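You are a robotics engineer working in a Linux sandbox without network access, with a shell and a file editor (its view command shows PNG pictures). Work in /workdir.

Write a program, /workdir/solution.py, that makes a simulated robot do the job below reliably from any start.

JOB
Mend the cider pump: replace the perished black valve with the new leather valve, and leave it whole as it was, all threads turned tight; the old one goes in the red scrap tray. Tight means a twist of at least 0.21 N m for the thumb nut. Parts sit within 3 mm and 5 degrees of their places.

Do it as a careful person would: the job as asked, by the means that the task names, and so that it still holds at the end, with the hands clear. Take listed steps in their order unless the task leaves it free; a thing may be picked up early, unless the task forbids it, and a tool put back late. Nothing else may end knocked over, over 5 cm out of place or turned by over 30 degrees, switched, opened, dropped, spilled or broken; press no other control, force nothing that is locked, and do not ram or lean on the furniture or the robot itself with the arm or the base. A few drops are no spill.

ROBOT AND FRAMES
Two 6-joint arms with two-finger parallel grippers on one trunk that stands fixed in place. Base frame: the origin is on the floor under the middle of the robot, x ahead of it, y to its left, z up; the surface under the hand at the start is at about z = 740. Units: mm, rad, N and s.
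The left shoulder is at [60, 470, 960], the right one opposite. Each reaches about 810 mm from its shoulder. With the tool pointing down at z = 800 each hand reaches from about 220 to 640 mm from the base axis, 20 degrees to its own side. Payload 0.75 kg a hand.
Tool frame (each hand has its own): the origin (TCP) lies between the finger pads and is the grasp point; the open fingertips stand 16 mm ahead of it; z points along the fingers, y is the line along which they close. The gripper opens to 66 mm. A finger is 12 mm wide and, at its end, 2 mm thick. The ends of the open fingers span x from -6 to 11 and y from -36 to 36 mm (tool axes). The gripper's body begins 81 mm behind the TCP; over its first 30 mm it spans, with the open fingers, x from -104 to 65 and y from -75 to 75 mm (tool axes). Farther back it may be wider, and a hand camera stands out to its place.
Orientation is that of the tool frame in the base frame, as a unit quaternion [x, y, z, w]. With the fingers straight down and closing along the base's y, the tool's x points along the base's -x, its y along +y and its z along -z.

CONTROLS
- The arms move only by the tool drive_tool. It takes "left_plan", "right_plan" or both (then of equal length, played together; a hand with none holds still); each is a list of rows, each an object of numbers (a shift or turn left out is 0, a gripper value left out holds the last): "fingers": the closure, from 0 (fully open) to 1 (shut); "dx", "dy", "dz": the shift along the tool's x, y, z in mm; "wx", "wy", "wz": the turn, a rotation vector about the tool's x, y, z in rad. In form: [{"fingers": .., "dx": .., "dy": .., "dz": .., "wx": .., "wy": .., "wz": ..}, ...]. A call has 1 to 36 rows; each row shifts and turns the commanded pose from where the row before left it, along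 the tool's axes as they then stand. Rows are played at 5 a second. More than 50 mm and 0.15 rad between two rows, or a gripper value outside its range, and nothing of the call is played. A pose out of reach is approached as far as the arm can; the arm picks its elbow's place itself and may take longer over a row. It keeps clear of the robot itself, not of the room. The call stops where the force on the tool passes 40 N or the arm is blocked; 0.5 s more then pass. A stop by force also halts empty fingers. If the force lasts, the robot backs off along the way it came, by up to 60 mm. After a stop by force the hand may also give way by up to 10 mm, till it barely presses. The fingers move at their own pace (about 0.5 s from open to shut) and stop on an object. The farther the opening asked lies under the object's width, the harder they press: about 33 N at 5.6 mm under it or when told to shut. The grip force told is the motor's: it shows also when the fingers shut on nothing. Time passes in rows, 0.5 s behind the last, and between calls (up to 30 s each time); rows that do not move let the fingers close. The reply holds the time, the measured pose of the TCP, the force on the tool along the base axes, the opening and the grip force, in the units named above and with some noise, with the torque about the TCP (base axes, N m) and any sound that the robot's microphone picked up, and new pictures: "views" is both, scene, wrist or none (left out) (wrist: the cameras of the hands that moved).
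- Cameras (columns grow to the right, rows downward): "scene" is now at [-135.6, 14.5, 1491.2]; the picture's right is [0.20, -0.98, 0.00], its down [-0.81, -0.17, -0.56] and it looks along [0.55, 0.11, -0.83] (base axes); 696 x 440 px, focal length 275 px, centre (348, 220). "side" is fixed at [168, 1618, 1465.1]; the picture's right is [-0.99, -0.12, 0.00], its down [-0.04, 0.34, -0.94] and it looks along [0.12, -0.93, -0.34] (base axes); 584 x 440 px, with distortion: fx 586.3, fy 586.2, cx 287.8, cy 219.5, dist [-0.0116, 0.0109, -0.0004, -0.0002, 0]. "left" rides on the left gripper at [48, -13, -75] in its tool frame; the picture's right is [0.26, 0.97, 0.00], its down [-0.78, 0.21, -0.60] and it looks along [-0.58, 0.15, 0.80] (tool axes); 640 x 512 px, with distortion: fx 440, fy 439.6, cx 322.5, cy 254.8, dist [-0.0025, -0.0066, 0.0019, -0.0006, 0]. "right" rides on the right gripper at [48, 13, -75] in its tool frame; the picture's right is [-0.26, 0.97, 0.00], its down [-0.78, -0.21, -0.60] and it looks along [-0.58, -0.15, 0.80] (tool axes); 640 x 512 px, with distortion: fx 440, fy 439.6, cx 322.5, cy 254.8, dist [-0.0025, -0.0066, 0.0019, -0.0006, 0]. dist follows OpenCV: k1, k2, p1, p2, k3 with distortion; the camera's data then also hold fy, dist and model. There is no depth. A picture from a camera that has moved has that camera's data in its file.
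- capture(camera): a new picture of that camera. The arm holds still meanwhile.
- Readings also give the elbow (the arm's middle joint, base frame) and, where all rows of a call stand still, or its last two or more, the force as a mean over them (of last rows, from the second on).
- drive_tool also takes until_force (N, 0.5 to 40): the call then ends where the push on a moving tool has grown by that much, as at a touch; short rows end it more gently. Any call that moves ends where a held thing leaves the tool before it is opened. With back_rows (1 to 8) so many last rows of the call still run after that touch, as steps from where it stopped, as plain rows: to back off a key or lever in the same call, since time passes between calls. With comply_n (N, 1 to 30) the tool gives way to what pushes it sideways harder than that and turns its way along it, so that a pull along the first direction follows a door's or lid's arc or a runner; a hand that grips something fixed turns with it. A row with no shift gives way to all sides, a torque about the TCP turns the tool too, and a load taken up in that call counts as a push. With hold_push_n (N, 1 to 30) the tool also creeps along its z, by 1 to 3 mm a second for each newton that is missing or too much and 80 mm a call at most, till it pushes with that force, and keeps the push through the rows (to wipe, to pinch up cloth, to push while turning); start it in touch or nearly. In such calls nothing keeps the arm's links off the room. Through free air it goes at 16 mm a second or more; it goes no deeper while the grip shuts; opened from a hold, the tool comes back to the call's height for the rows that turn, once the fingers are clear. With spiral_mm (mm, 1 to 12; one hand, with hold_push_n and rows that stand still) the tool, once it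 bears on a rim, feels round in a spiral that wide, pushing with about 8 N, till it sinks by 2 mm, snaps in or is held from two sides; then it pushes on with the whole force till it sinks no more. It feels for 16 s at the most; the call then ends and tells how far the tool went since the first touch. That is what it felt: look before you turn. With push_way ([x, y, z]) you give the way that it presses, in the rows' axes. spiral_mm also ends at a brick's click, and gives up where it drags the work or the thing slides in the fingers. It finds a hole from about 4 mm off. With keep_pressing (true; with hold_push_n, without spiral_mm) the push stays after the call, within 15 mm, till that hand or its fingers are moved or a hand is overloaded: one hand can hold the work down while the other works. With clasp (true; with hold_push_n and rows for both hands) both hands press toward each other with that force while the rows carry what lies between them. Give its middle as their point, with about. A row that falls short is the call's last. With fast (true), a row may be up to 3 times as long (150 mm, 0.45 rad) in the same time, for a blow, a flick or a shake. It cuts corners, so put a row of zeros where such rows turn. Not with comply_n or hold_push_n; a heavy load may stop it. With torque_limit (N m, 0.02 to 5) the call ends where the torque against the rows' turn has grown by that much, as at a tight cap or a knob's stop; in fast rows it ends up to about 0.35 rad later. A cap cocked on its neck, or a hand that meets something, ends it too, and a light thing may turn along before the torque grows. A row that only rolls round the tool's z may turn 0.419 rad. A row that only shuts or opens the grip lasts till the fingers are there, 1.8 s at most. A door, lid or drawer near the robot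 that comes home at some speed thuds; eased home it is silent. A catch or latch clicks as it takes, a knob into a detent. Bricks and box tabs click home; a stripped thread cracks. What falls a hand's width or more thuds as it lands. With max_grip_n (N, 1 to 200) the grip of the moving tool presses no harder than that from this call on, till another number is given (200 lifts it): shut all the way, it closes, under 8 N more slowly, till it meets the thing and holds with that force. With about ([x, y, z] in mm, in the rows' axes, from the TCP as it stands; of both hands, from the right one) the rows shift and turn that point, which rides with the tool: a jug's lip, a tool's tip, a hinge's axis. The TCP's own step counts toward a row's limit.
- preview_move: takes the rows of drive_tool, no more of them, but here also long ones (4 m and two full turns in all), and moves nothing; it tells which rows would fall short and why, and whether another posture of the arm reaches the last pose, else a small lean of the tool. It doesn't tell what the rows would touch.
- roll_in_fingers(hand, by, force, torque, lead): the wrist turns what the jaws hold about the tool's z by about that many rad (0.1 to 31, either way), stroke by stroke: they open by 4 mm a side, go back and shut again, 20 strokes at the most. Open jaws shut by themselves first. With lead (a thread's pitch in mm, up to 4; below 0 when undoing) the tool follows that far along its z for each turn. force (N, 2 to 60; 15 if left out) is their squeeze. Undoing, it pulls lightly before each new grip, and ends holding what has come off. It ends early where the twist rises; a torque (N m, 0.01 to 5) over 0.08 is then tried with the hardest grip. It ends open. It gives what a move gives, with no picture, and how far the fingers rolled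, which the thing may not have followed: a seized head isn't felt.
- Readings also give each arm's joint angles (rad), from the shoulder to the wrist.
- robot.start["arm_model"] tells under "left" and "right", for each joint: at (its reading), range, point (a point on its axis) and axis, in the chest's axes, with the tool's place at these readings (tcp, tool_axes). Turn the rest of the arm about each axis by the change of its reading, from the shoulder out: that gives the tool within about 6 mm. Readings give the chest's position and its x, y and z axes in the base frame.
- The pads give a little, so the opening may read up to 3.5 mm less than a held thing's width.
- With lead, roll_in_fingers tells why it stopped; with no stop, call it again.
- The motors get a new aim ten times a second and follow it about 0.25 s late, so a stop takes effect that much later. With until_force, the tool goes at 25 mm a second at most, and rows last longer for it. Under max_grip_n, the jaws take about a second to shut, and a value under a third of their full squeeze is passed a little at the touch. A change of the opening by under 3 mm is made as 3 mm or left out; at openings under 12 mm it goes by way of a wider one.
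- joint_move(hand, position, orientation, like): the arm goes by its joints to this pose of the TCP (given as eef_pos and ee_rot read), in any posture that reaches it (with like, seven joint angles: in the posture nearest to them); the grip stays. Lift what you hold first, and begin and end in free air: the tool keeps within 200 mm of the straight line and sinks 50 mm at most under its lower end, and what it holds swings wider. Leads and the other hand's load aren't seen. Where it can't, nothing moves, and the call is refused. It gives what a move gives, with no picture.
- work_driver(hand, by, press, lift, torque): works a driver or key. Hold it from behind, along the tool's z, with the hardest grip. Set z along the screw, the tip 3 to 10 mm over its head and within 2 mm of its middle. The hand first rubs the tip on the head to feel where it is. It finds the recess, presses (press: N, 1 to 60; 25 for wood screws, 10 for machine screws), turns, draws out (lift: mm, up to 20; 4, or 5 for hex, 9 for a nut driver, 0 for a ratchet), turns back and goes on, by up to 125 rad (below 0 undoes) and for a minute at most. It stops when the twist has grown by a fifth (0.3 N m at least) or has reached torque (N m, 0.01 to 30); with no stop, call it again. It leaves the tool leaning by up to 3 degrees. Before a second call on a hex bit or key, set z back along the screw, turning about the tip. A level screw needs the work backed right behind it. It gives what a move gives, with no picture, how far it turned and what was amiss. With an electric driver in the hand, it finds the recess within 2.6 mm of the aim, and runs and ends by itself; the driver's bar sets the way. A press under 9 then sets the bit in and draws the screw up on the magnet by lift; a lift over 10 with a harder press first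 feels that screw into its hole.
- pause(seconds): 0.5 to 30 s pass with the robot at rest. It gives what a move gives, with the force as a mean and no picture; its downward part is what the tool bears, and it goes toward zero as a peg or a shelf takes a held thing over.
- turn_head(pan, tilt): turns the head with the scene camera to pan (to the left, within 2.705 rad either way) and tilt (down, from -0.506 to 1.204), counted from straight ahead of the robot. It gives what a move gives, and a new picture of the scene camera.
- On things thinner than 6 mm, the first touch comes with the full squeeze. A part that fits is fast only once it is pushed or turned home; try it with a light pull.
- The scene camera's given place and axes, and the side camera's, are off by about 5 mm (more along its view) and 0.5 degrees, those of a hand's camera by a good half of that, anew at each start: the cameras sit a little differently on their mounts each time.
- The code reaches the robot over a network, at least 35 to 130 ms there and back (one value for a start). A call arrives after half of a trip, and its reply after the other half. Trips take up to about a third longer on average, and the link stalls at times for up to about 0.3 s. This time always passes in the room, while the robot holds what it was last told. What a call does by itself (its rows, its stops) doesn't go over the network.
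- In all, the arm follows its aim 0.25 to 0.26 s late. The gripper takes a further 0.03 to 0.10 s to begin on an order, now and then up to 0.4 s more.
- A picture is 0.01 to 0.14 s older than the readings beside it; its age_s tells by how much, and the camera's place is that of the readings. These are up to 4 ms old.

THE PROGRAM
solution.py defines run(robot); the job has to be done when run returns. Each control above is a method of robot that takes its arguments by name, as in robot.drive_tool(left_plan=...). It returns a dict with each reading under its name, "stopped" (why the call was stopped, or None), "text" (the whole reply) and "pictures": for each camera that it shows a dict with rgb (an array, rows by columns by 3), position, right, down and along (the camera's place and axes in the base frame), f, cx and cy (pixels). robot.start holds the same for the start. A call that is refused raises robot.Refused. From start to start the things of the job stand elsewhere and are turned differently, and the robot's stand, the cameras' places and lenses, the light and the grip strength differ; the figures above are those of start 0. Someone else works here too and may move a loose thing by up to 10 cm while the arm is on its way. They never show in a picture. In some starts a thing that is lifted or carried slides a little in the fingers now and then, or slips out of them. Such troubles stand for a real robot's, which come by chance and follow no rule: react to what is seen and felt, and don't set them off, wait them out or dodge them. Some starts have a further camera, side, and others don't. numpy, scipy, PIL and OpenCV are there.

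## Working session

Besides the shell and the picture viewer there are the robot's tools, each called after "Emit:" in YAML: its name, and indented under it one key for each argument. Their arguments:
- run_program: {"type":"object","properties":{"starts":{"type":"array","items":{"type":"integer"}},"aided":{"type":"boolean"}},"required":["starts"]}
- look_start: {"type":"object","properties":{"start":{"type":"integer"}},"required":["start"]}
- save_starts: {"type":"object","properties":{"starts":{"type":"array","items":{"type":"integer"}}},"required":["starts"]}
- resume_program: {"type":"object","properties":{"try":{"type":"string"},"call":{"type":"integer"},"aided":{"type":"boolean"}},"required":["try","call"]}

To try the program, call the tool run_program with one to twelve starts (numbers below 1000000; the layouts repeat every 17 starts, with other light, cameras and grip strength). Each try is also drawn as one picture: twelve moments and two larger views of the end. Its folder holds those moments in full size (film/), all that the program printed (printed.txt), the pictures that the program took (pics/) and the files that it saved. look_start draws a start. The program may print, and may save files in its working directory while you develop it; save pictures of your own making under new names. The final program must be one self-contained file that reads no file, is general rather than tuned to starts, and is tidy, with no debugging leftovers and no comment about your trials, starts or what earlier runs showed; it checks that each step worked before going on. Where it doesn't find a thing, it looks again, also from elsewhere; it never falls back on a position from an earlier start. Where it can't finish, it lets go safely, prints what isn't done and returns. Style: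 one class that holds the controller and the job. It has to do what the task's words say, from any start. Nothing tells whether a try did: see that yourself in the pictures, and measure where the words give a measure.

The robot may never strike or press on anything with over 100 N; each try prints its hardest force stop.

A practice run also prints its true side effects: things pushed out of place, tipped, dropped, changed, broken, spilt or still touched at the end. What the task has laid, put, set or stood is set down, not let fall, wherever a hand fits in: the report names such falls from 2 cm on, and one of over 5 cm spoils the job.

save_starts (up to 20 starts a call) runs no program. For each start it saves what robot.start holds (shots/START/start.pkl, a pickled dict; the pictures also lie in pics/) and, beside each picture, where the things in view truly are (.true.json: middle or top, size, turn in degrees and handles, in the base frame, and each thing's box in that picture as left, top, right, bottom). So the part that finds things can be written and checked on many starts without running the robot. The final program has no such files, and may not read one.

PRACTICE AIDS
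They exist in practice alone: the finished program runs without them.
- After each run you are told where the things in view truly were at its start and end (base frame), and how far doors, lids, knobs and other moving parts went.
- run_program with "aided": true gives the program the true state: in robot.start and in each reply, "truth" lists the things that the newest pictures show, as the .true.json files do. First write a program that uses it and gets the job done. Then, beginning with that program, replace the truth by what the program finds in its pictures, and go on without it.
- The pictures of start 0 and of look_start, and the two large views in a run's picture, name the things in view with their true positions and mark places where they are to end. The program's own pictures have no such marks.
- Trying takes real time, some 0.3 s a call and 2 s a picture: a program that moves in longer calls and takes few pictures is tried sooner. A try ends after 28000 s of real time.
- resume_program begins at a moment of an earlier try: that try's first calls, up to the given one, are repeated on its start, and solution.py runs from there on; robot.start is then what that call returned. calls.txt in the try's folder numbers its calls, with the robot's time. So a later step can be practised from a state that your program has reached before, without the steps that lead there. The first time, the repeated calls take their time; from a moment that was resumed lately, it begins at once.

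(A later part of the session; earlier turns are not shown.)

```bash
cd /workdir && cat src/a_geom.py src/b_solid.py src/c_parts.py
```

```text
from contextlib import suppress
from functools import partial
from itertools import compress, product, takewhile
from types import SimpleNamespace as Record

import cv2
import numpy as np
from scipy.optimize import least_squares
from scipy.spatial.transform import Rotation

# ---------------------------------------------------------------- geometry

TABLE = 740.0
BENCH = ((200.0, 620.0), (-560.0, 560.0))  # the x and y of the table that the hands can get at
UP = np.array([0.0, 0.0, 1.0])


def turn(vector):
    return Rotation.from_rotvec(np.array(vector, float)).as_matrix()


def turn_of(matrix):
    return Rotation.from_matrix(matrix[:3, :3]).as_rotvec()


def frame(position=(0, 0, 0), rotation=None):
    pose = np.eye(4)
    pose[:3, 3] = position
    if rotation is not None:
        pose[:3, :3] = rotation
    return pose


def inverse(pose):
    return frame(-pose[:3, :3].T @ pose[:3, 3], pose[:3, :3].T)


def apply(pose, points):
    return np.asarray(points, float) @ pose[:3, :3].T + pose[:3, 3]


def unit(vector):
    vector = np.asarray(vector, float)
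    return vector / (np.linalg.norm(vector, axis=-1, keepdims=True) + 1e-12)


def wrap(angle):
    return (angle + np.pi) % (2 * np.pi) - np.pi


def heading(vector):
    return float(np.arctan2(vector[1], vector[0]))


def level(angle):
    return np.array([np.cos(angle), np.sin(angle), 0.0])


def aligning(a, b):
    """The least rotation that takes direction a to direction b."""
    axis = np.cross(unit(a), unit(b))
    return turn(unit(axis) * np.arctan2(np.linalg.norm(axis), unit(a) @ unit(b)))


def nudged(pose, step, pivot):
    """The pose shifted by step[:3] and turned by step[3:] about the pivot, in the outer axes."""
    rotation = turn(step[3:])
    return frame(pivot + step[:3] + rotation @ (pose[:3, 3] - pivot), rotation @ pose[:3, :3])


def gap(pose, goal, point):
    """The shift of a point that rides with the pose, and the turn, that lead to the goal."""
    return np.r_[apply(goal, point) - apply(pose, point), turn_of(goal @ inverse(pose))]


def tilt_of(pose):
    return float(np.arccos(np.clip(pose[2, 2], -1, 1)))


def leaned(pose, tilt, height):
    """The pose swung about the point at a height on its axis till that has the tilt."""
    axis = UP * np.cos(tilt) + level(heading(pose[:3, 2])) * np.sin(tilt)
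    return nudged(pose, np.r_[0, 0, 0, turn_of(aligning(pose[:3, 2], axis))], apply(pose, UP * height))


def standing(x, y, z, yaw=0.0):
    return frame((x, y, z), turn(UP * yaw))


def backed(tool, back=0.0, up=0.0):
    """The tool's pose drawn back along its fingers and raised."""
    return frame(UP * up - tool[:3, 2] * back) @ tool


# ---------------------------------------------------------------- solids and their outlines

def round_solid(stuff, radius, low, high, x=0.0, y=0.0, top=None, bore=0.0, rims='lh'):
    """An upright cylinder, cone or tube; rims names its low and high rims that show, the bore's in capitals."""
    return Record(stuff=stuff, place=frame((x, y, low)), half=None, radius=radius, bore=bore,
                  top=radius if top is None else top, length=high - low, rims=rims)


def pipe(stuff, radius, start, end, rims=''):
    way = np.subtract(end, start)
    return Record(stuff=stuff, place=frame(start, aligning(UP, way)), half=None, radius=radius,
                  bore=0.0, top=radius, length=np.linalg.norm(way), rims=rims)


def block(stuff, length, width, low, high, x=0.0, y=0.0, rims='lhs'):
    """A box; rims names those of its low, high and side edges that show."""
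    return Record(stuff=stuff, place=frame((x, y, (low + high) / 2)),
                  half=np.array([length, width, high - low]) / 2, rims=rims)


def placed(solids, pose):
    return [Record(**{**vars(solid), 'place': pose @ solid.place}) for solid in solids]


def middle_of(solids):
    return np.mean([solid.place[:3, 3] for solid in solids], 0)


def entry(solid, origin, rays):
    """Where each ray origin + t * ray enters the solid (t; inf where it misses)."""
    back = inverse(solid.place)
    o, d = apply(back, origin), rays @ back[:3, :3].T + 1e-9
    if solid.half is not None:
        a, b = (-solid.half - o) / d, (solid.half - o) / d
        near, far = np.minimum(a, b).max(1), np.maximum(a, b).min(1)
        return np.where((near < far) & (near > 0), near, np.inf)

    def crossing(radius, slope):
        r = radius + slope * o[2]
        qa = d[:, 0] ** 2 + d[:, 1] ** 2 - (slope * d[:, 2]) ** 2
        qb = o[0] * d[:, 0] + o[1] * d[:, 1] - slope * r * d[:, 2]
        square = qb ** 2 - qa * (o[0] ** 2 + o[1] ** 2 - r ** 2)
        root = np.sqrt(np.where(square > 0, square, np.nan))
        return (-qb - root) / qa, (-qb + root) / qa

    slope = (solid.top - solid.radius) / solid.length
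    a, b = -o[2] / d[:, 2], (solid.length - o[2]) / d[:, 2]
    near, far = np.minimum(a, b), np.maximum(a, b)
    at = o + near[:, None] * d
    across = np.hypot(at[:, 0], at[:, 1])
    first = np.where((across <= solid.radius + slope * at[:, 2]) & (across >= solid.bore), near, np.inf)
    walls = [crossing(solid.radius, slope)[0]] + ([crossing(solid.bore, 0.0)[1]] if solid.bore else [])
    for wall in walls:
        first = np.where((wall > near) & (wall < far) & (wall < first), wall, first)
    return np.where(first > 0, first, np.inf)


def cast(scene, origin, rays):
    """The nearest hit of each ray among (solids, pose) pairs, and the stuff that it is made of."""
    depth, stuff = np.full(len(rays), np.inf), np.zeros(len(rays), int)
    for solids, pose in scene:
        back = inverse(pose)
        o, d = apply(back, origin), rays @ back[:3, :3].T
        for solid in solids:
            t = entry(solid, o, d)
            stuff = np.where(t < depth, solid.stuff, stuff)
            depth = np.minimum(t, depth)
    return depth, stuff


def outline(solids, eye, spacing):
    """Points and tangents along the rims, edges and silhouettes of solids as seen from the eye."""
    points, tangents = [], []
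    for solid in solids:
        lines, rings = [], []
        if solid.half is not None:
            for axis in range(3):
                for signs in ((1, 1), (1, -1), (-1, 1), (-1, -1)):
                    corner = np.roll((1,) + signs, axis) * solid.half
                    if ('s' if axis == 2 else 'h' if corner[2] > 0 else 'l') in solid.rims:
                        lines.append((corner, corner * np.roll((-1, 1, 1), axis)))
        else:
            o = apply(inverse(solid.place), eye)
            slope = (solid.top - solid.radius) / solid.length
            cosine = (solid.radius + slope * o[2]) / (np.hypot(o[0], o[1]) + 1e-9)
            if abs(cosine) < 1:
                for side in (-1, 1):
                    out = level(heading(o) + side * np.arccos(cosine))
                    lines.append((out * solid.radius, out * solid.top + UP * solid.length))
            every = dict(l=(solid.radius, 0), h=(solid.top, solid.length), L=(solid.bore, 0),
                         H=(solid.bore, solid.length))
            rings = [every[rim] for rim in solid.rims]
        local = [np.zeros((0, 6))]
        for a, b in lines:
            count = int(round(np.linalg.norm(b - a) / spacing))
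            along = (np.arange(count)[:, None] + 0.5) / max(count, 1)
            local.append(np.hstack([a + along * (b - a), np.tile(unit(b - a), (count, 1))]))
        for radius, z in rings:
            angle = np.linspace(0, 2 * np.pi, max(10, int(2 * np.pi * radius / spacing)), endpoint=False)
            c, s = np.cos(angle), np.sin(angle)
            local.append(np.column_stack([radius * c, radius * s, z + 0 * c, -s, c, 0 * c]))
        local = np.vstack(local)
        points.append(apply(solid.place, local[:, :3]))
        tangents.append(local[:, 3:] @ solid.place[:3, :3].T)
    return np.vstack(points), np.vstack(tangents)


def distance(solids, pose, points):
    """How far each point lies outside the solids."""
    local, least = apply(inverse(pose), points), np.full(len(points), np.inf)
    for solid in solids:
        at = (local - solid.place[:3, 3]) @ solid.place[:3, :3]
        if solid.half is not None:
            beyond = np.abs(at) - solid.half
        else:
            across = np.hypot(at[:, 0], at[:, 1])
            radius = solid.radius + (solid.top - solid.radius) * np.clip(at[:, 2] / solid.length, 0, 1)
            beyond = np.column_stack([np.maximum(across - radius, (solid.bore or -np.inf) - across),
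                                      np.abs(at[:, 2] - solid.length / 2) - solid.length / 2])
        least = np.minimum(least, np.linalg.norm(np.maximum(beyond, 0), axis=1) + np.minimum(beyond.max(1), 0))
    return least


def skin(solids, spacing):
    """Points all over the faces of the solids."""
    found = []
    for solid in solids:
        if solid.half is not None:
            grid = np.stack(np.meshgrid(*[np.linspace(-half, half, int(2 * half / spacing) + 2)
                                          for half in solid.half]), -1).reshape(-1, 3)
            local = grid[(np.abs(grid) >= solid.half).any(1)]
        else:
            rings = [(solid.radius + (solid.top - solid.radius) * share, solid.length * share)
                     for share in np.linspace(0, 1, int(solid.length / spacing) + 2)]
            rings += [(radius, z) for outer, z in ((solid.radius, 0), (solid.top, solid.length))
                      for radius in np.arange(outer - spacing, solid.bore, -spacing)]
            local = np.array([level(angle) * radius + UP * z for radius, z in rings
                              for angle in np.linspace(0, 2 * np.pi, int(6.3 * radius / spacing) + 3)[1:]])
        found.append(apply(solid.place, local))
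    return np.vstack(found)

# ---------------------------------------------------------------- the parts, each about its own bottom middle
# In the foot's axes x runs along the line of the two tie rods and the spout points along -y.

OTHER, WOOD, STEEL, GREEN, COPPER, BRASS, LEATHER, RED, RUBBER = range(9)
BOARD_TOP, ROD_X, ROD_TOP, THREAD_TOP, THREAD_PITCH = 26.2, 58.0, 163.0, 162.35, 1.25

FOOT = [block(WOOD, 219, 149.3, 0.4, BOARD_TOP), block(GREEN, 138, 28, 26, 38, rims=''),
        round_solid(GREEN, 39.9, 26, 38, rims='l'), round_solid(GREEN, 39.9, 38, 42.8, top=35.5, rims=''),
        round_solid(GREEN, 35.9, 42.8, 51.6, bore=28.9, rims='lhH'), pipe(BRASS, 6.8, (0, 30, 35), (0, 72, 35))]
HEAD = [round_solid(GREEN, 28.9, 0, 9.8), round_solid(GREEN, 16.9, 9.8, 23, rims='h'),
        pipe(BRASS, 5.5, (0, -15, 16.6), (0, -45.5, 18.2)), pipe(BRASS, 5.5, (0, -45.5, 18.2), (0, -57.2, 9.6)),
        pipe(BRASS, 5.5, (0, -57.2, 9.6), (0, -60.4, -1.5))]
GUARD = [round_solid(STEEL, 21.9, 0, 4.2, bore=17.4, rims='lhLH'), round_solid(STEEL, 22, 20, 27)]
TRAY = [block(RED, 126.6, 126.6, 0, 4, rims='')]
for sign in (-1, 1):
    FOOT += [pipe(GREEN, 6.2, (-69, sign * 14, 31.9), (69, sign * 14, 31.9)),
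             pipe(GREEN, 6.2, (sign * 69, -14, 31.9), (sign * 69, 14, 31.9)),
             round_solid(STEEL, 6.85, 38, 43.8, sign * ROD_X),
             round_solid(STEEL, 3.85, 43.8, ROD_TOP, sign * ROD_X, rims='')]
    GUARD += [block(STEEL, 4, 10, 4, 20, x=sign * 19.5, rims='s'), block(STEEL, 10, 4, 4, 20, y=sign * 19.5, rims='s')]
    HEAD += [round_solid(GREEN, 11.8, 0, 9.8, sign * ROD_X), block(GREEN, 24, 17.7, 0, 9.6, sign * 38.3)]
    TRAY += [block(RED, 0.6, 110, 0, 25, x=sign * 64.3, rims='lh'),
             block(RED, 110, 0.6, 0, 25, y=sign * 64.3, rims='lh')]
BARREL = [round_solid(COPPER, 27.8, 0, 100, bore=24.3, rims='lhH')]
PLUNGER = [round_solid(OTHER, 19.8, 0, 13, top=23.3, rims='l'), round_solid(OTHER, 23.3, 13, 20.5, rims='h'),
           round_solid(STEEL, 5.8, 20.5, 113, rims=''), round_solid(WOOD, 11.9, 113, 125, rims='l'),
           round_solid(WOOD, 11.9, 125, 131, top=18, rims=''), round_solid(WOOD, 18, 131, 145, rims=''),
           round_solid(WOOD, 18, 145, 149, top=15.5, rims=''), round_solid(WOOD, 15.5, 149, 151.5, top=5, rims='')]
NUT = [round_solid(BRASS, 9, 0, 6.4, bore=4, rims='lL'), round_solid(BRASS, 14, 6.4, 17.7, bore=4, rims='lhH')]
NEW_VALVE = [round_solid(LEATHER, 27, 0, 3.6), round_solid(BRASS, 12.6, 3.6, 17.7)]
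OLD_VALVE = [round_solid(RUBBER, 27, 0, 3.6), round_solid(RUBBER, 12.6, 3.6, 17.7, rims='h')]
DISH = [round_solid(OTHER, 76, 0, 12, bore=48)]
ROBOT = [block(OTHER, 600, 1400, 700, 832, x=-110)] + [round_solid(OTHER, 70, 832, 1050, 60, y) for y in (-470, 470)]


def part(solids, quality=0.5, colour=0.4, yaws=(0.0,), leeway=0.2, weight=0.0, rests=(), **grip):
    """A part counts as seen from that quality and colour of fit on, is sought at those yaws, and set within a leeway.

    It is gripped with the pad point (tool axes) on its axis at height, from jaws opened to opening, which then
    read within widths. The tool has one of the leans, comes in from the standoff, and frees the part by a lift.
    On the way to its seat it passes gates: heights at which it starts, is through and stops, and the part to follow.
    After a fall it may lie at one of the tilts in rests, and is then gripped at the height of its waist."""
    points = skin(solids, 9.0)
    return Record(solids=solids, skin=points, radius=np.hypot(*points.T[:2]).max(), top=points[:, 2].max(),
                  quality=quality, colour=colour, yaws=yaws, leeway=leeway, weight=weight, rests=rests, **grip)


NUT_GRIP = dict(pad=(0, 0, 8), height=12, opening=38, widths=(22, 30), leans=(0, 0.2, 0.4, 0.55), lift=20,
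                standoff=32, rests=(0.91, np.pi / 2, np.pi), waist=12)
VALVE_GRIP = dict(pad=(2, 0, 12), height=13, opening=40, widths=(18, 27), leans=(0.6, 0.75, 0.9, 0.3, 0), lift=32,
                  standoff=50, gates=[(15, 7, 1, 'foot')], rests=(np.pi,), waist=2)
NUTS, VALVES, TALL = ('first nut', 'second nut'), ('old valve', 'new valve'), ('barrel', 'plunger')
ALL_ROUND, QUARTERS = np.arange(24) * np.pi / 12, np.array([0, 1, -1, 2]) * np.pi / 2
PARTS = {
    'foot': part(FOOT, colour=0.3, yaws=np.arange(-12, 0) * np.pi / 12),
    'tray': part(TRAY, quality=0.55, yaws=np.arange(6) * np.pi / 12),
    'head': part(HEAD, colour=0.0, yaws=ALL_ROUND, weight=2.8), 'dish': part(DISH),
    'plunger': part(PLUNGER, colour=0.0, yaws=ALL_ROUND, leeway=0.013, weight=3.0, pad=(0, 0, 5), height=138,
                    opening=56, widths=(30, 40), leans=(1.0, 0.75, 1.25), lift=100, standoff=45,
                    gates=[(68, 7, -2, 'foot')], rests=(0.72,), waist=138),
    'barrel': part(BARREL, quality=0.62, colour=0.55, weight=5.2, pad=(2, 0, 5), height=85, opening=66,
                   widths=(50, 58), leans=(0.9, 0.65, 1.15), lift=42, standoff=55,
                   gates=[(32, 23, 14, 'guard'), (11, 3.5, -2, 'foot')], rests=(np.pi / 2,), waist=50),
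    'guard': part(GUARD, quality=0.6, yaws=np.arange(4) * np.pi / 8, leeway=0.04, pad=(2, 0, 6), height=23.5,
                  opening=58, widths=(39, 48), leans=(0.6, 0.75, 0.9), lift=30, standoff=50,
                  gates=[(18, 8, 1, 'foot')], rests=(np.pi / 2, np.pi), waist=18),
    'old valve': part(OLD_VALVE, quality=0.55, **VALVE_GRIP),
    'new valve': part(NEW_VALVE, quality=0.6, colour=0.25, **VALVE_GRIP),
    **{name: part(NUT, quality=0.55, colour=0.15, **NUT_GRIP) for name in NUTS}}

# Where each part belongs, in the foot's axes.
SEATS = {'old valve': frame((0, 0, 42)), 'new valve': frame((0, 0, 42)), 'guard': frame((0, 0, 46)),
         'barrel': frame((0, 0, 46)), 'plunger': frame((0, 0, 73)), 'head': frame((0, 0, 146)),
         NUTS[0]: frame((-ROD_X, 0, 156)), NUTS[1]: frame((ROD_X, 0, 156))}
HEAD_ON_PISTON = frame((0, 0, 26))
TRAY_FLOOR = frame((0, 0, 4))
# The poses in which a part looks the same as it stands.
ALIKE = {'guard': [standing(0, 0, 0, angle) for angle in QUARTERS],
         'barrel': [np.eye(4), frame(UP * 100, turn((np.pi, 0, 0)))]}


def grasp(name, way, lean, height=None):
    """The tool's pose, in the part's axes, that grips it from that heading and with that lean."""
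    axes = aimed(way, lean)
    return frame(UP * (height or PARTS[name].height) - axes @ PARTS[name].pad, axes)


def lying(name, tilt, way=0.0):
    """The pose of a part that lies over the origin, its top tilted toward the heading way."""
    axes = turn(UP * way) @ turn((0, tilt, 0))
    return frame((*(axes[:2, 2] * -PARTS[name].top / 2), -np.min(PARTS[name].skin @ axes[2])), axes)


def resting_poses(name, tilt, count):
    """The poses in which a part may rest at a tilt, at so many headings; a tilted head rests on its spout."""
    yaws = (0.77, 1.57, 2.37) if tilt and name == 'plunger' else PARTS[name].yaws
    return [lying(name, tilt, way) @ standing(0, 0, 0, yaw)
            for way in np.arange(count if 0 < tilt < 3 else 1) * 2 * np.pi / count for yaw in yaws]
```

```bash
cd /workdir && cat src/d_view.py
```

```text
# ---------------------------------------------------------------- pictures

def make_view(picture, pose):
    """An undistorted picture whose camera stands at the pose (axes: right, down, along)."""
    focal = np.array([picture['f'], picture.get('fy', picture['f'])], float)
    centre = np.array([picture['cx'], picture['cy']], float)
    rgb = np.ascontiguousarray(picture['rgb'][..., :3])
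    if picture.get('dist') is not None:
        lens = np.array([[focal[0], 0, centre[0]], [0, focal[1], centre[1]], [0, 0, 1]])
        rgb = cv2.undistort(rgb, lens, np.array(picture['dist'], float))
    tone = cv2.GaussianBlur(16 * np.sqrt(rgb.astype(np.float32)), (0, 0), 0.7)
    free = np.zeros(rgb.shape[:2], bool)
    free[5:-5, 5:-5] = True
    return Record(rgb=rgb, tone=tone, focal=focal, centre=centre, pose=pose, free=free, clues=None)


def camera_pose(picture):
    axes = np.column_stack([picture['right'], picture['down'], picture['along']])
    return frame(picture['position'], Rotation.from_matrix(axes).as_matrix())


def project(view, points):
    seen = apply(inverse(view.pose), points)
    return seen[..., :2] / np.maximum(seen[..., 2:], 1.0) * view.focal + view.centre


def rays_of(view, pixels):
    flat = (np.asarray(pixels, float) - view.centre) / view.focal
    return np.concatenate([flat, np.ones(flat.shape[:-1] + (1,))], -1) @ view.pose[:3, :3].T


def on_level(view, pixels, z):
    rays, eye = rays_of(view, pixels), view.pose[:3, 3]
    return eye + rays * (z - eye[2]) / np.minimum(rays[..., 2:], -1e-3)


def pick(image, pixels):
    column = np.clip(np.rint(pixels[..., 0]).astype(int), 0, image.shape[1] - 1)
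    row = np.clip(np.rint(pixels[..., 1]).astype(int), 0, image.shape[0] - 1)
    return image[row, column]


def image_normals(view, points, tangents):
    pixels = project(view, points)
    along = unit(project(view, points + 0.1 * tangents) - pixels)
    return pixels, np.column_stack([along[:, 1], -along[:, 0]])


def profiles(image, pixels, normals, offsets):
    """The picture's values along each normal, averaged a little across it."""
    total = 0
    for side in (-1.5, 0.0, 1.5):
        at = (pixels + side * normals[:, ::-1] * (1, -1))[:, None] + offsets[None, :, None] * normals[:, None]
        at = at.astype(np.float32)
        total = total + cv2.remap(image, at[..., 0], at[..., 1], cv2.INTER_LINEAR,
                                  borderMode=cv2.BORDER_REPLICATE)
    return total / 3


def best_peak(strength, score, offsets):
    """For each row the offset, between samples, of the peak of strength with the best score."""
    peak = (strength[:, 1:-1] >= strength[:, 2:]) & (strength[:, 1:-1] > strength[:, :-2])
    score = score[:, 1:-1] * peak
    rows, at = np.arange(len(score)), score.argmax(1) + 1
    a, b, c = strength[rows, at - 1], strength[rows, at], strength[rows, at + 1]
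    shift = np.clip(0.5 * (a - c) / (a - 2 * b + c - 1e-6), -1, 1) * (offsets[1] - offsets[0])
    return offsets[at] + shift, b * (score.max(1) > 0)


# ---------------------------------------------------------------- the fingers, as the hand camera sees them

FINGER_BACK, FINGER_TIP_BACK = (-26.15, 6.65, -50.0), (-2.07, -0.07, 16.34)
FINGER_TIP_FRONT, FINGER_FRONT = (8.14, 0.02, 16.52), (17.05, 22.3, -30.0)
FINGER_TIP_OUTER = (8.14, 1.38, 16.06)
FINGER_ROOT = [(22, 7, -42), (22, 60, -42), (-26, 7, -50), (-26, 60, -50), (20, 7, -64), (20, 60, -64)]


def finger_points(points, width, side):
    return (np.array(points, float) + (0, width / 2, 0)) * (1, side, 1)


def calibrate(picture, mount, width):
    """The hand camera's pose in the tool frame, from the straight edges of the open fingers."""
    points, tangents = [], []
    for side in (-1, 1):
        corner = FINGER_TIP_OUTER if side * mount[1, 3] > 0 else FINGER_TIP_FRONT
        for ends, span in (((FINGER_BACK, FINGER_TIP_BACK), (0.1, 0.95, 30)),
                           ((FINGER_TIP_BACK, FINGER_TIP_FRONT), (0.2, 0.8, 12)),
                           ((corner, FINGER_FRONT), (0.06, 0.7, 25))):
            a, b = finger_points(ends, width, side)
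            points.append(a + np.linspace(*span)[:, None] * (b - a))
            tangents.append(np.tile(unit(b - a) * side, (span[2], 1)))
    points, tangents = np.vstack(points), np.vstack(tangents)
    view = make_view(picture, mount)
    bright = cv2.GaussianBlur(view.rgb.astype(np.float32), (0, 0), 0.8).max(2)
    spread = np.array([3, 3, 3, 0.004, 0.004, 0.004])
    step = np.zeros(6)
    for reach in (45, 30, 20, 12, 6, 3):
        view.pose = nudged(mount, step, mount[:3, 3])
        pixels, normals = image_normals(view, points, tangents)
        offsets = np.arange(-reach - 4, reach + 4.1, 0.5)
        values = profiles(bright, pixels, normals, offsets)
        rise = values[:, 8:-4] - values[:, 4:-8]
        shift, strength = best_peak(rise, rise * (values[:, :-12] < 70), offsets[6:-6])
        good = (strength > 15) & pick(view.free, pixels)
        found = pixels + shift[:, None] * normals

        def misfit(trial):
            view.pose = nudged(mount, trial, mount[:3, 3])
            return np.r_[((project(view, points) - found) * normals).sum(1)[good], trial / spread]

        step = least_squares(misfit, step, loss='cauchy', f_scale=max(1, reach / 5), x_scale=spread).x
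    return nudged(mount, step, mount[:3, 3]), np.sum(np.abs(misfit(step)[:-6]) < 1.2) / len(points)


def mask_fingers(view, mount, width):
    """Marks the fingers' share of a hand camera's picture as not free."""
    tool_view = Record(pose=mount, focal=view.focal, centre=view.centre)
    mask = np.zeros(view.free.shape, np.uint8)
    blade = [FINGER_BACK, FINGER_TIP_BACK, FINGER_TIP_FRONT, FINGER_TIP_OUTER, FINGER_FRONT, (-29, 7.4, -58),
             (20, 29, -45), (18, 7, -58)]
    for side in (-1, 1):
        for piece in (blade, FINGER_ROOT):
            corners = project(tool_view, finger_points(piece, width, side))
            cv2.fillConvexPoly(mask, cv2.convexHull(np.rint(corners).astype(np.int32)), 1)
    view.free &= cv2.dilate(mask, np.ones((9, 9), np.uint8)) == 0


# ---------------------------------------------------------------- fitting a part's outline to a picture

def visible_outline(view, solids, pose, others, pixel_spacing):
    eye = view.pose[:3, 3]
    middle = apply(pose, middle_of(solids))
    spacing = pixel_spacing * np.linalg.norm(middle - eye) / view.focal[0]
    points, tangents = outline(solids, apply(inverse(pose), eye), spacing)
    keep = pick(view.free, project(view, apply(pose, points)))
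    points, tangents = points[keep], tangents[keep]
    rays = apply(pose, points) - eye
    depth, _ = cast([(solids, pose)] + list(others), eye, rays)
    keep = (1 - depth) * np.linalg.norm(rays, axis=1) < 0.8
    return points[keep], tangents[keep]


def firmness(aside, up, tilt, yaw):
    """The weight of a guess from which a pose may stray by so much."""
    return np.diag(np.array([aside, aside, up, tilt, tilt, yaw]) ** -2.0)


def spin_lock(pose):
    """The weight that keeps a round part from turning about its own axis."""
    axis = np.r_[0, 0, 0, pose[:3, 2]]
    return 1e6 * np.outer(axis, axis)


def refine(view, solids, pose, guess, prior, others, reaches):
    """Draws the outline onto the picture's edges; prior is the weight of the guess."""
    middle = middle_of(solids)
    result = Record(pose=pose, quality=0.0, count=0, weight=prior)
    for reach in reaches:
        points, tangents = visible_outline(view, solids, pose, others, 5.0)
        if len(points) < 15:
            return Record(pose=pose, quality=0.0, count=0, weight=result.weight)
        pixels, normals = image_normals(view, apply(pose, points), tangents @ pose[:3, :3].T)
        offsets = np.arange(-reach - 1.5, reach + 1.6, 0.5)
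        values = profiles(view.tone, pixels, normals, offsets)
        rise = np.linalg.norm(values[:, 2:] - values[:, :-2], axis=2)
        offsets = offsets[1:-1]
        shift, strength = best_peak(rise, np.minimum(rise, 25) * np.exp(-(offsets / reach) ** 2), offsets)
        found, trust = pixels + shift[:, None] * normals, np.clip((strength - 3) / 9, 0, 1)
        for _ in range(3):
            spots, pivot = apply(pose, points), apply(pose, middle)
            here = project(view, spots)
            error = ((found - here) * normals).sum(1)
            slope = np.column_stack([((project(view, spots + 0.01 * axis) - here) * normals).sum(1) / 0.01
                                     for axis in np.eye(3)])
            slope = np.hstack([slope, np.cross(spots - pivot, slope)])
            share = 0.25 * trust / (1 + (error / max(0.8, reach / 3)) ** 2)
            weight = slope.T @ (slope * share[:, None]) + prior
            pull = slope.T @ (share * error) - prior @ gap(guess, pose, middle)
            pose = nudged(pose, np.linalg.solve(weight, pull), pivot)
        near = np.abs(error) < np.maximum(1.5, 0.55 * view.focal[0] / apply(inverse(view.pose), spots)[:, 2])
        result = Record(pose=pose, quality=float(np.mean(trust * near)), count=len(points), weight=weight)
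    return result


# For each stuff that has a colour of its own: log(green / red), log(blue / green), and how far each may stray.
HUES = {GREEN: (0.25, -0.18, 0.22, 0.2), COPPER: (-0.65, -0.42, 0.25, 0.2), BRASS: (-0.34, -0.66, 0.25, 0.22),
        LEATHER: (-0.3, -0.45, 0.14, 0.1), RED: (-0.9, -0.11, 0.4, 0.2)}
EDGE_WAYS = 8


def clues(view):
    """Maps from 0 to 1 of the edges in each of their ways, followed by one for the colour of each stuff."""
    if view.clues is None:
        soft = cv2.GaussianBlur(view.tone, (0, 0), 1.8)
        across, down = cv2.Sobel(soft, -1, 1, 0) / 40, cv2.Sobel(soft, -1, 0, 1) / 40
        edges = np.stack([np.minimum(np.linalg.norm(across * np.cos(way) + down * np.sin(way), axis=2), 1)
                          for way in np.arange(EDGE_WAYS) * np.pi / EDGE_WAYS], -1)
        edges = np.maximum(edges - 0.6 * np.roll(edges, EDGE_WAYS // 2, -1), 0)
        rgb = (soft / 16) ** 2 + 6
        u, v = np.log(rgb[..., 1] / rgb[..., 0]), np.log(rgb[..., 2] / rgb[..., 1])
        colours = np.zeros(u.shape + (RUBBER + 1,), np.float32)
        for stuff, (u0, v0, du, dv) in HUES.items():
            colours[..., stuff] = np.clip(2 - 2 * np.hypot((u - u0) / du, (v - v0) / dv), 0, 1)
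        colours[..., RUBBER] = np.clip((110 - rgb.max(2)) / 40, 0, 1)
        view.clues = np.where(view.free[..., None], np.dstack([edges, colours]), 0.1).astype(np.float32)
    return view.clues


def probes(view, solids, pose, others):
    """The points at which a part should show edges and colours, with the clue and the share of each."""
    eye = view.pose[:3, 3]
    points, tangents = visible_outline(view, solids, pose, others, 7.0)
    _, normals = image_normals(view, apply(pose, points), tangents @ pose[:3, :3].T)
    ways = np.rint(np.arctan2(normals[:, 1], normals[:, 0]) * EDGE_WAYS / np.pi).astype(int) % EDGE_WAYS
    corners = project(view, apply(pose, skin(solids, 40)))
    low, high = np.maximum(corners.min(0), 0), np.minimum(corners.max(0), view.rgb.shape[1::-1])
    pixels = np.stack(np.meshgrid(*np.linspace(low, high, 24).T), -1).reshape(-1, 2)
    rays = rays_of(view, pixels[pick(view.free, pixels)])
    depth, stuff = cast([(solids, pose)], eye, rays)
    keep = (depth < cast(others, eye, rays)[0]) & np.isin(stuff, [*HUES, RUBBER])
    shares = np.r_[np.full(len(ways), 1 / max(len(ways), 1)), np.full(keep.sum(), 0.6 / max(keep.sum(), 1))]
    return (np.vstack([apply(pose, points), eye + rays[keep] * depth[keep, None]]),
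            np.r_[ways, EDGE_WAYS + stuff[keep]], shares)


def agreement(view, pixels, layers, shares):
    maps = clues(view)
    columns = np.clip(np.rint(pixels[..., 0]).astype(int), 0, maps.shape[1] - 1)
    rows = np.clip(np.rint(pixels[..., 1]).astype(int), 0, maps.shape[0] - 1)
    return maps[rows, columns, layers] @ shares


def scan(view, solids, poses, area, floor):
    """The places in an area at which a part in one of the poses best explains the picture, best first.

    floor gives the height on which the part would rest at each of some points."""
    clues(view)
    whole = Record(**{**vars(view), 'free': np.ones((1, 1), bool)})
    size = np.ptp(skin(solids, 40)[:, 0])
    pitch, found = 50 + size / 2, []
    for x, y in product(*[np.arange(low, high, pitch) + min(pitch, high - low) / 2 for low, high in area]):
        depth = apply(inverse(view.pose), (x, y, TABLE))[2]
        beside = np.abs(project(view, (x, y, TABLE)) - view.centre) - view.centre
        if not 60 < depth < 750 or beside.max() * depth / view.focal[0] > pitch / 2:
            continue
        steps = np.linspace(-pitch / 2, pitch / 2, min(41, int(pitch / max(size / 30, depth / 180)) + 2))
        shifts = np.stack(np.meshgrid(steps, steps, [0.0]), -1).reshape(-1, 1, 3)
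        heights = floor(shifts[:, 0] + (x, y, 0))
        for z, pose in product(set(heights), poses):
            pose, level_shifts = standing(x, y, z) @ pose, shifts[heights == z]
            points, layers, shares = probes(whole, solids, pose, ())
            score = agreement(view, project(view, points + level_shifts), layers, shares)
            found.append((score.max(), frame(level_shifts[score.argmax(), 0]) @ pose))
    return [pose for _, pose in sorted(found, key=lambda item: -item[0])]


def likely_shifts(view, solids, pose, others, reach, count):
    """The shifts in the picture, up to reach pixels, at which the part meets most clues."""
    points, layers, shares = probes(view, solids, pose, others)
    if len(points) < 10:
        return []
    pixels, steps = project(view, points), np.arange(-(reach // 3), reach // 3 + 1) * 3.0
    shifts = np.stack(np.meshgrid(steps, steps), -1)
    score = agreement(view, pixels + shifts[:, :, None], layers, shares)
    peaks = np.argwhere(score >= cv2.dilate(score, np.ones((5, 5), np.uint8)))
    return [shifts[row, column] for row, column in peaks[np.argsort(-score[tuple(peaks.T)])[:count]]]


def fit(view, solids, guess, prior, others=(), reach=0, tries=3):
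    """The pose of a part near the guess, searched up to reach pixels away, and how well it fits."""
    starts = [guess]
    middle = apply(guess, middle_of(solids))
    depth = apply(inverse(view.pose), middle)[2]
    for shift in likely_shifts(view, solids, guess, others, reach, tries) if reach else []:
        starts.append(frame(view.pose[:3, :2] @ (shift * depth / view.focal)) @ guess)
    rough = [refine(view, solids, start, guess, prior, others, (10, 8, 6, 4)) for start in starts]
    most = max(1, max(result.count for result in rough))
    strays = [gap(guess, result.pose, middle_of(solids)) for result in rough]
    best = rough[np.argmax([result.quality * np.sqrt(result.count / most) * np.exp(-stray @ prior @ stray / 50)
                            for result, stray in zip(rough, strays)])]
    best = refine(view, solids, best.pose, guess, prior, others, (5, 4, 3, 2.5))
    best.rise = gap(guess, best.pose, middle_of(solids))[2]
    points, layers, _ = probes(view, solids, best.pose, others)
    coloured = layers >= EDGE_WAYS
    best.colour = agreement(view, project(view, points), layers, coloured / coloured.sum()) if coloured.any() else 1.0
    return best
```

```bash
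cd /workdir && cat src/e_arm.py src/f_body.py
```

```text
# ---------------------------------------------------------------- the arms

DOWN = np.diag([-1.0, 1.0, -1.0])
MOVING = [0, 1, 3, 4, 5, 6]


def aimed(way, lean):
    """The tool's axes when it leans from straight down toward the heading way, the jaws closing level."""
    return turn(UP * way) @ turn((0, -lean, 0)) @ DOWN


def make_arm(model, chest):
    """The six moving joints of an arm, as they stand at the model's readings, in the base frame."""
    points = apply(chest, np.array(model['point'])[MOVING])
    return Record(at=np.array(model['at'])[MOVING], limits=np.array(model['range'])[MOVING], points=points,
                  axes=unit(np.array(model['axis'])[MOVING] @ chest[:3, :3].T), shoulder=points[1],
                  tool=chest @ frame(model['tcp'], Rotation.from_matrix(np.array(model['tool_axes']).T).as_matrix()))


def forward(arm, joints):
    """The tool's pose, the joints' points, and how the TCP shifts and the tool turns with each joint."""
    total, points, axes = np.eye(4), [], []
    turns = Rotation.from_rotvec(arm.axes * (joints - arm.at)[:, None]).as_matrix()
    for point, axis, rotation in zip(arm.points, arm.axes, turns):
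        points.append(apply(total, point))
        axes.append(total[:3, :3] @ axis)
        total = total @ frame(point - rotation @ point, rotation)
    tool = total @ arm.tool
    return tool, np.array(points), np.hstack([np.cross(axes, tool[:3, 3] - points), axes]).T


def angle_about(axis, a, b):
    return np.arctan2(axis @ np.cross(a, b), a @ b - (a @ axis) * (b @ axis))


def solve(arm, pose):
    """The joints for a pose, elbow up and wrist bent forward; None if it is out of reach."""
    shoulder, elbow, wrist = arm.points[1], arm.points[2], arm.points[4]
    goal = apply(pose @ inverse(arm.tool), wrist) - shoulder
    upper, fore = elbow - shoulder, wrist - elbow
    cosine = (goal @ goal - upper @ upper - fore @ fore) / (2 * np.linalg.norm(upper) * np.linalg.norm(fore))
    if abs(cosine) >= 1:
        return None
    change = np.zeros(6)
    change[2] = np.arccos(cosine) - angle_about(arm.axes[2], upper, fore)
    change[0] = angle_about(arm.axes[0], wrist - shoulder, goal)
    change[1] = angle_about(arm.axes[1], upper + turn(arm.axes[2] * change[2]) @ fore,
                            turn(-arm.axes[0] * change[0]) @ goal)
    rest = (turn(arm.axes[0] * change[0]) @ turn(arm.axes[1] * (change[1] + change[2]))).T
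    rest = rest @ pose[:3, :3] @ arm.tool[:3, :3].T
    along, pointing = unit(fore), arm.tool[:3, 2]
    change[4] = np.arccos(np.clip(along @ rest @ pointing, -1, 1)) - angle_about(arm.axes[4], along, pointing)
    change[3] = angle_about(arm.axes[3], pointing, rest @ pointing)
    rest = (turn(arm.axes[3] * change[3]) @ turn(arm.axes[4] * change[4])).T @ rest
    change[5] = angle_about(arm.axes[5], arm.tool[:3, 0], rest @ arm.tool[:3, 0])
    return wrap(arm.at + change)


def ease(arm, joints):
    """How far (rad) the joints are from their stops, a straight elbow and a straight wrist."""
    if joints is None:
        return -1.0
    return min(np.min(joints - arm.limits[:, 0]), np.min(arm.limits[:, 1] - joints),
               joints[2] - 0.27, joints[4] - 0.2)


# The tool truly lies off its reading by offsets of the joints, of the arm's stand and of the tool's flange.
ERROR_SPREAD = np.r_[[0.007] * 3, [0.035] * 3, [0.003] * 12, [5.0] * 3, [0.01] * 3, [1.5] * 3, [0.006] * 3]
ERROR_REST = np.r_[[0.7] * 3, [0.004] * 3]


def carried(offset):
    """How a small shift and turn of a body at one point shows at another point, offset from it."""
    link = np.eye(6)
    link[:3, 3:] = np.cross(np.eye(3), offset).T
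    return link


def error_terms(arm, joints):
    tool, _, slopes = forward(arm, joints)
    return np.hstack([slopes, slopes * np.sin(joints), slopes * np.cos(joints),
                      carried(tool[:3, 3] - arm.shoulder), np.kron(np.eye(2), tool[:3, :3])])


# A joint trails its aim by a sag, plus its play in the way that it goes, plus a jerk of chance (rad).
# The terms of that lag are, in sixes: an offset of the commanded pose; and for each joint a passing offset,
# its sag per N m of the arm's weight and of a load, its least play, and its further play per N m.
LAG_MEAN = np.ravel([[0] * 6, [0] * 6, (0, 3.2, 1.5, 7, 2, 0), (0, 3, 3.9, 15.4, 9.2, 0), (2.7, 3, 1, 4, 4, 2.5),
                     (0, 1.8, 1.7, 0, 0, 0)]) / 1000
LAG_SPREAD = np.ravel([(4000, 4000, 7000, 14, 14, 10), [2.5] * 6, (0, 0.8, 1, 4, 4, 0), (0, 0.7, 1, 3.3, 2.3, 0),
                       (0.7, 2, 1.5, 1, 1, 0.8), (0, 0.4, 0.5, 0, 0, 0)]) / 1000
JERK = np.array([0.002, 0.003, 0.003, 0.0025, 0.003, 0.003])
JOINT_SETS = np.array([[number >> joint & 1 for joint in range(6)] for number in range(1, 64)], bool)


def torques(arm, joints, pull):
    """What each joint bears of the arm's own weight, and of an upward pull of the hand with that force."""
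    tool, points, slopes = forward(arm, joints)
    elbow, wrist, hand, tip = (np.cross(slopes[3:].T, spot - points)[:, 2] / 1000
                               for spot in (points[2], points[4], apply(tool, UP * -110), tool[:3, 3]))
    return 6.9 * elbow * (np.arange(6) < 2) + 2.9 * wrist + 8.8 * hand, pull * tip


def reserve(arm, joints, pull):
    """How much more torque (N m) the shoulder could give while the hand pulls upward with that force."""
    weight, load = torques(arm, joints, pull)
    return 10.3 - abs(weight[1] + 0.77 * load[1])


def lag_terms(arm, joints, pivot, pull):
    """How the sag and the play of each joint depend on the terms, while the hand pulls upward with that force."""
    tool, _, slopes = forward(arm, joints)
    weight, load = torques(arm, joints, pull)
    offset = np.linalg.solve(slopes, carried(tool[:3, 3] - pivot))
    return (np.hstack([offset, np.eye(6), np.diag(weight), np.diag(load), np.zeros((6, 12))]),
            np.hstack([np.zeros((6, 24)), np.eye(6), np.diag(np.abs(weight + 0.66 * load))]))


def forget(motors, first, kept):
    """Keeps only a share of what is known about six terms of the lag."""
    keep = np.ones(len(LAG_MEAN))
    keep[first:first + 6] = kept
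    motors.lag = LAG_MEAN + keep * (motors.lag - LAG_MEAN)
    motors.doubt = motors.doubt * np.outer(keep, keep) + np.diag((1 - keep ** 2) * LAG_SPREAD ** 2)


def between(poses, step, angle):
    """The poses with so many more between them that no piece is longer than the step and the angle."""
    dense = poses[:1]
    for a, b in zip(poses, poses[1:]):
        shift, twist = b[:3, 3] - a[:3, 3], turn_of(inverse(a) @ b)
        count = int(max(1, np.ceil(np.linalg.norm(shift) / step), np.ceil(np.linalg.norm(twist) / angle)))
        dense += [frame(a[:3, 3] + shift * share, a[:3, :3] @ turn(twist * share))
                  for share in np.arange(1, count + 1) / count]
    return dense


def paced(arm, path, pace):
    """The joint path cut into rows of about pace mm, shorter at both ends."""
    tools = [forward(arm, joints)[0] for joints in path]
    lengths = [max(np.linalg.norm(b[:3, 3] - a[:3, 3]), min(300, 9 * pace) * np.linalg.norm(turn_of(inverse(a) @ b)))
               for a, b in zip(tools, tools[1:])]
    along = np.cumsum([0] + lengths) + np.arange(len(path)) * 1e-6
    rows = np.arange(int(along[-1] / pace + 2.5))
    marks = np.cumsum(np.minimum(np.minimum(rows + 1, len(rows) - rows), 2.5))
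    return np.column_stack([np.interp(marks / marks[-1] * along[-1], along, column) for column in np.array(path).T])


def rows_through(poses):
    steps = [inverse(a) @ b for a, b in zip(poses, poses[1:])]
    return [dict(zip(('dx', 'dy', 'dz', 'wx', 'wy', 'wz'), map(float, np.r_[step[:3, 3], turn_of(step)])))
            for step in steps]


def best_step(slopes, error):
    """The joint step that best takes out the error, sparing joints since each one that moves also jerks."""
    best = (np.inf, None)
    for chosen in JOINT_SETS:
        step = np.zeros(6)
        part = slopes[:, chosen]
        step[chosen] = np.linalg.solve(part.T @ part + np.eye(chosen.sum()) / 0.05 ** 2, part.T @ error)
        cost = np.sum((slopes @ step - error) ** 2) + np.sum((part * JERK[chosen]) ** 2)
        if cost < best[0]:
            best = (cost, step)
    return best[1]

# ---------------------------------------------------------------- the room that a hand takes up

# Cross sections of a finger along the tool's z: z, least and most x, least and most y beyond the half opening.
FINGER_SECTIONS = np.array([(-76, -21, 21, 0, 24), (-62, -27, 28, 4, 24), (-46, -27, 28, 5, 23),
                            (-20, -15, 19, 3, 14), (0, -8, 13, 1, 6.5), (16.4, -2, 8, 0, 1.5)], float)
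HAND_BOXES = [((-21, -75, -104), (21, 75, -74)), ((-104, -27, -142), (-50, 27, -88)),
              ((-50, -20, -136), (-21, 20, -96)), ((21, -28, -95), (62, 28, -66)),
              ((-32, -32, -160), (45, 32, -104)), ((-32, -32, -222), (32, 32, -160))]


def box(low, high, girth=0.0):
    return Record(stuff=OTHER, place=frame(np.add(low, high) / 2), half=np.abs(np.subtract(high, low)) / 2 + girth)


def finger_section(z):
    return [np.interp(z, FINGER_SECTIONS[:, 0], column) for column in FINGER_SECTIONS.T[1:]]


def finger_skin():
    points = []
    for z in np.linspace(FINGER_SECTIONS[0, 0], FINGER_SECTIONS[-1, 0], 19):
        x0, x1, y0, y1 = finger_section(z)
        points += [(x, y, z) for x in np.linspace(x0, x1, int((x1 - x0) / 6) + 2) for y in (y0, y1)]
        points += [(x, (y0 + y1) / 2, z) for x in (x0, x1)]
    return np.array(points)


HAND_SKIN, FINGER_SKIN = skin([box(low, high) for low, high in HAND_BOXES], 9.0), finger_skin()


def hand_skin(width, tips=True):
    fingers = FINGER_SKIN if tips else FINGER_SKIN[FINGER_SKIN[:, 2] < 3]
    return np.vstack([HAND_SKIN] + [finger_points(fingers, width, side) for side in (-1, 1)])


def limb(arm, joints, width, girth):
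    """The hand and forearm as a thing in the tool's axes, grown by the girth."""
    tool, points, _ = forward(arm, joints)
    solids = [box(low, high, girth) for low, high in HAND_BOXES]
    solids.append(pipe(OTHER, 36 + girth, *apply(inverse(tool), points[[4, 2]])))
    for side, (low, high) in product((-1, 1), ((-76, -40), (-40, -20), (-20, -7), (-7, 5), (5, 16))):
        x0, x1, y0, y1 = finger_section(0.7 * low + 0.3 * high)
        solids.append(box(*finger_points([(x0, y0, low), (x1, y1, high)], width, side), girth))
    return Record(solids=solids, radius=np.inf, top=np.inf)


def room(arm, joints, tool, points, scene):
    """How much room the forearm and the points (tool axes) have, in margins, which grow away from the TCP."""
    elbow, wrist = forward(arm, joints)[1][[2, 4]]
    margins = np.r_[2 + 0.05 * np.linalg.norm(points, axis=1), [12] * 6]
    girths = np.r_[np.zeros(len(points)), [36] * 6]
    points = np.vstack([apply(tool, points), np.linspace(wrist, elbow, 6)])
    least = min(3.0, np.min((points[:, 2] - TABLE - girths) / margins))
    behind = points[:, 0] < 280
    if behind.any():
        least = min(least, np.min((distance(ROBOT, np.eye(4), points[behind]) - girths[behind]) / margins[behind]))
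    for thing, pose in scene:
        away, reach = (points - pose[:3, 3]) @ pose[:3, :3], girths + 3 * margins
        near = (np.hypot(away[:, 0], away[:, 1]) < thing.radius + reach) & (away[:, 2] < thing.top + reach)
        if near.any():
            least = min(least, np.min((distance(thing.solids, pose, points[near]) - girths[near]) / margins[near]))
    return least


def turned(hold, angle, upright):
    """The hold turned anticlockwise about the part's axis, or else about the tool's own."""
    return standing(0, 0, 0, angle) @ hold if upright else hold @ standing(0, 0, 0, -angle)


def longest_run(flags):
    """Where the longest run of true flags begins, and how long it is."""
    changes = np.flatnonzero(np.diff(np.r_[0, flags, 0]))
    return max(zip(changes[::2], changes[1::2] - changes[::2]), key=lambda run: run[1], default=(0, 0))


def safest(merits):
    """Of merits all round a circle, the best one among good neighbours."""
    near = sum(np.roll(np.maximum(merits, 0), shift) * (9 - abs(shift)) for shift in range(-8, 9))
    return int(np.argmax(merits + near / 400))
```

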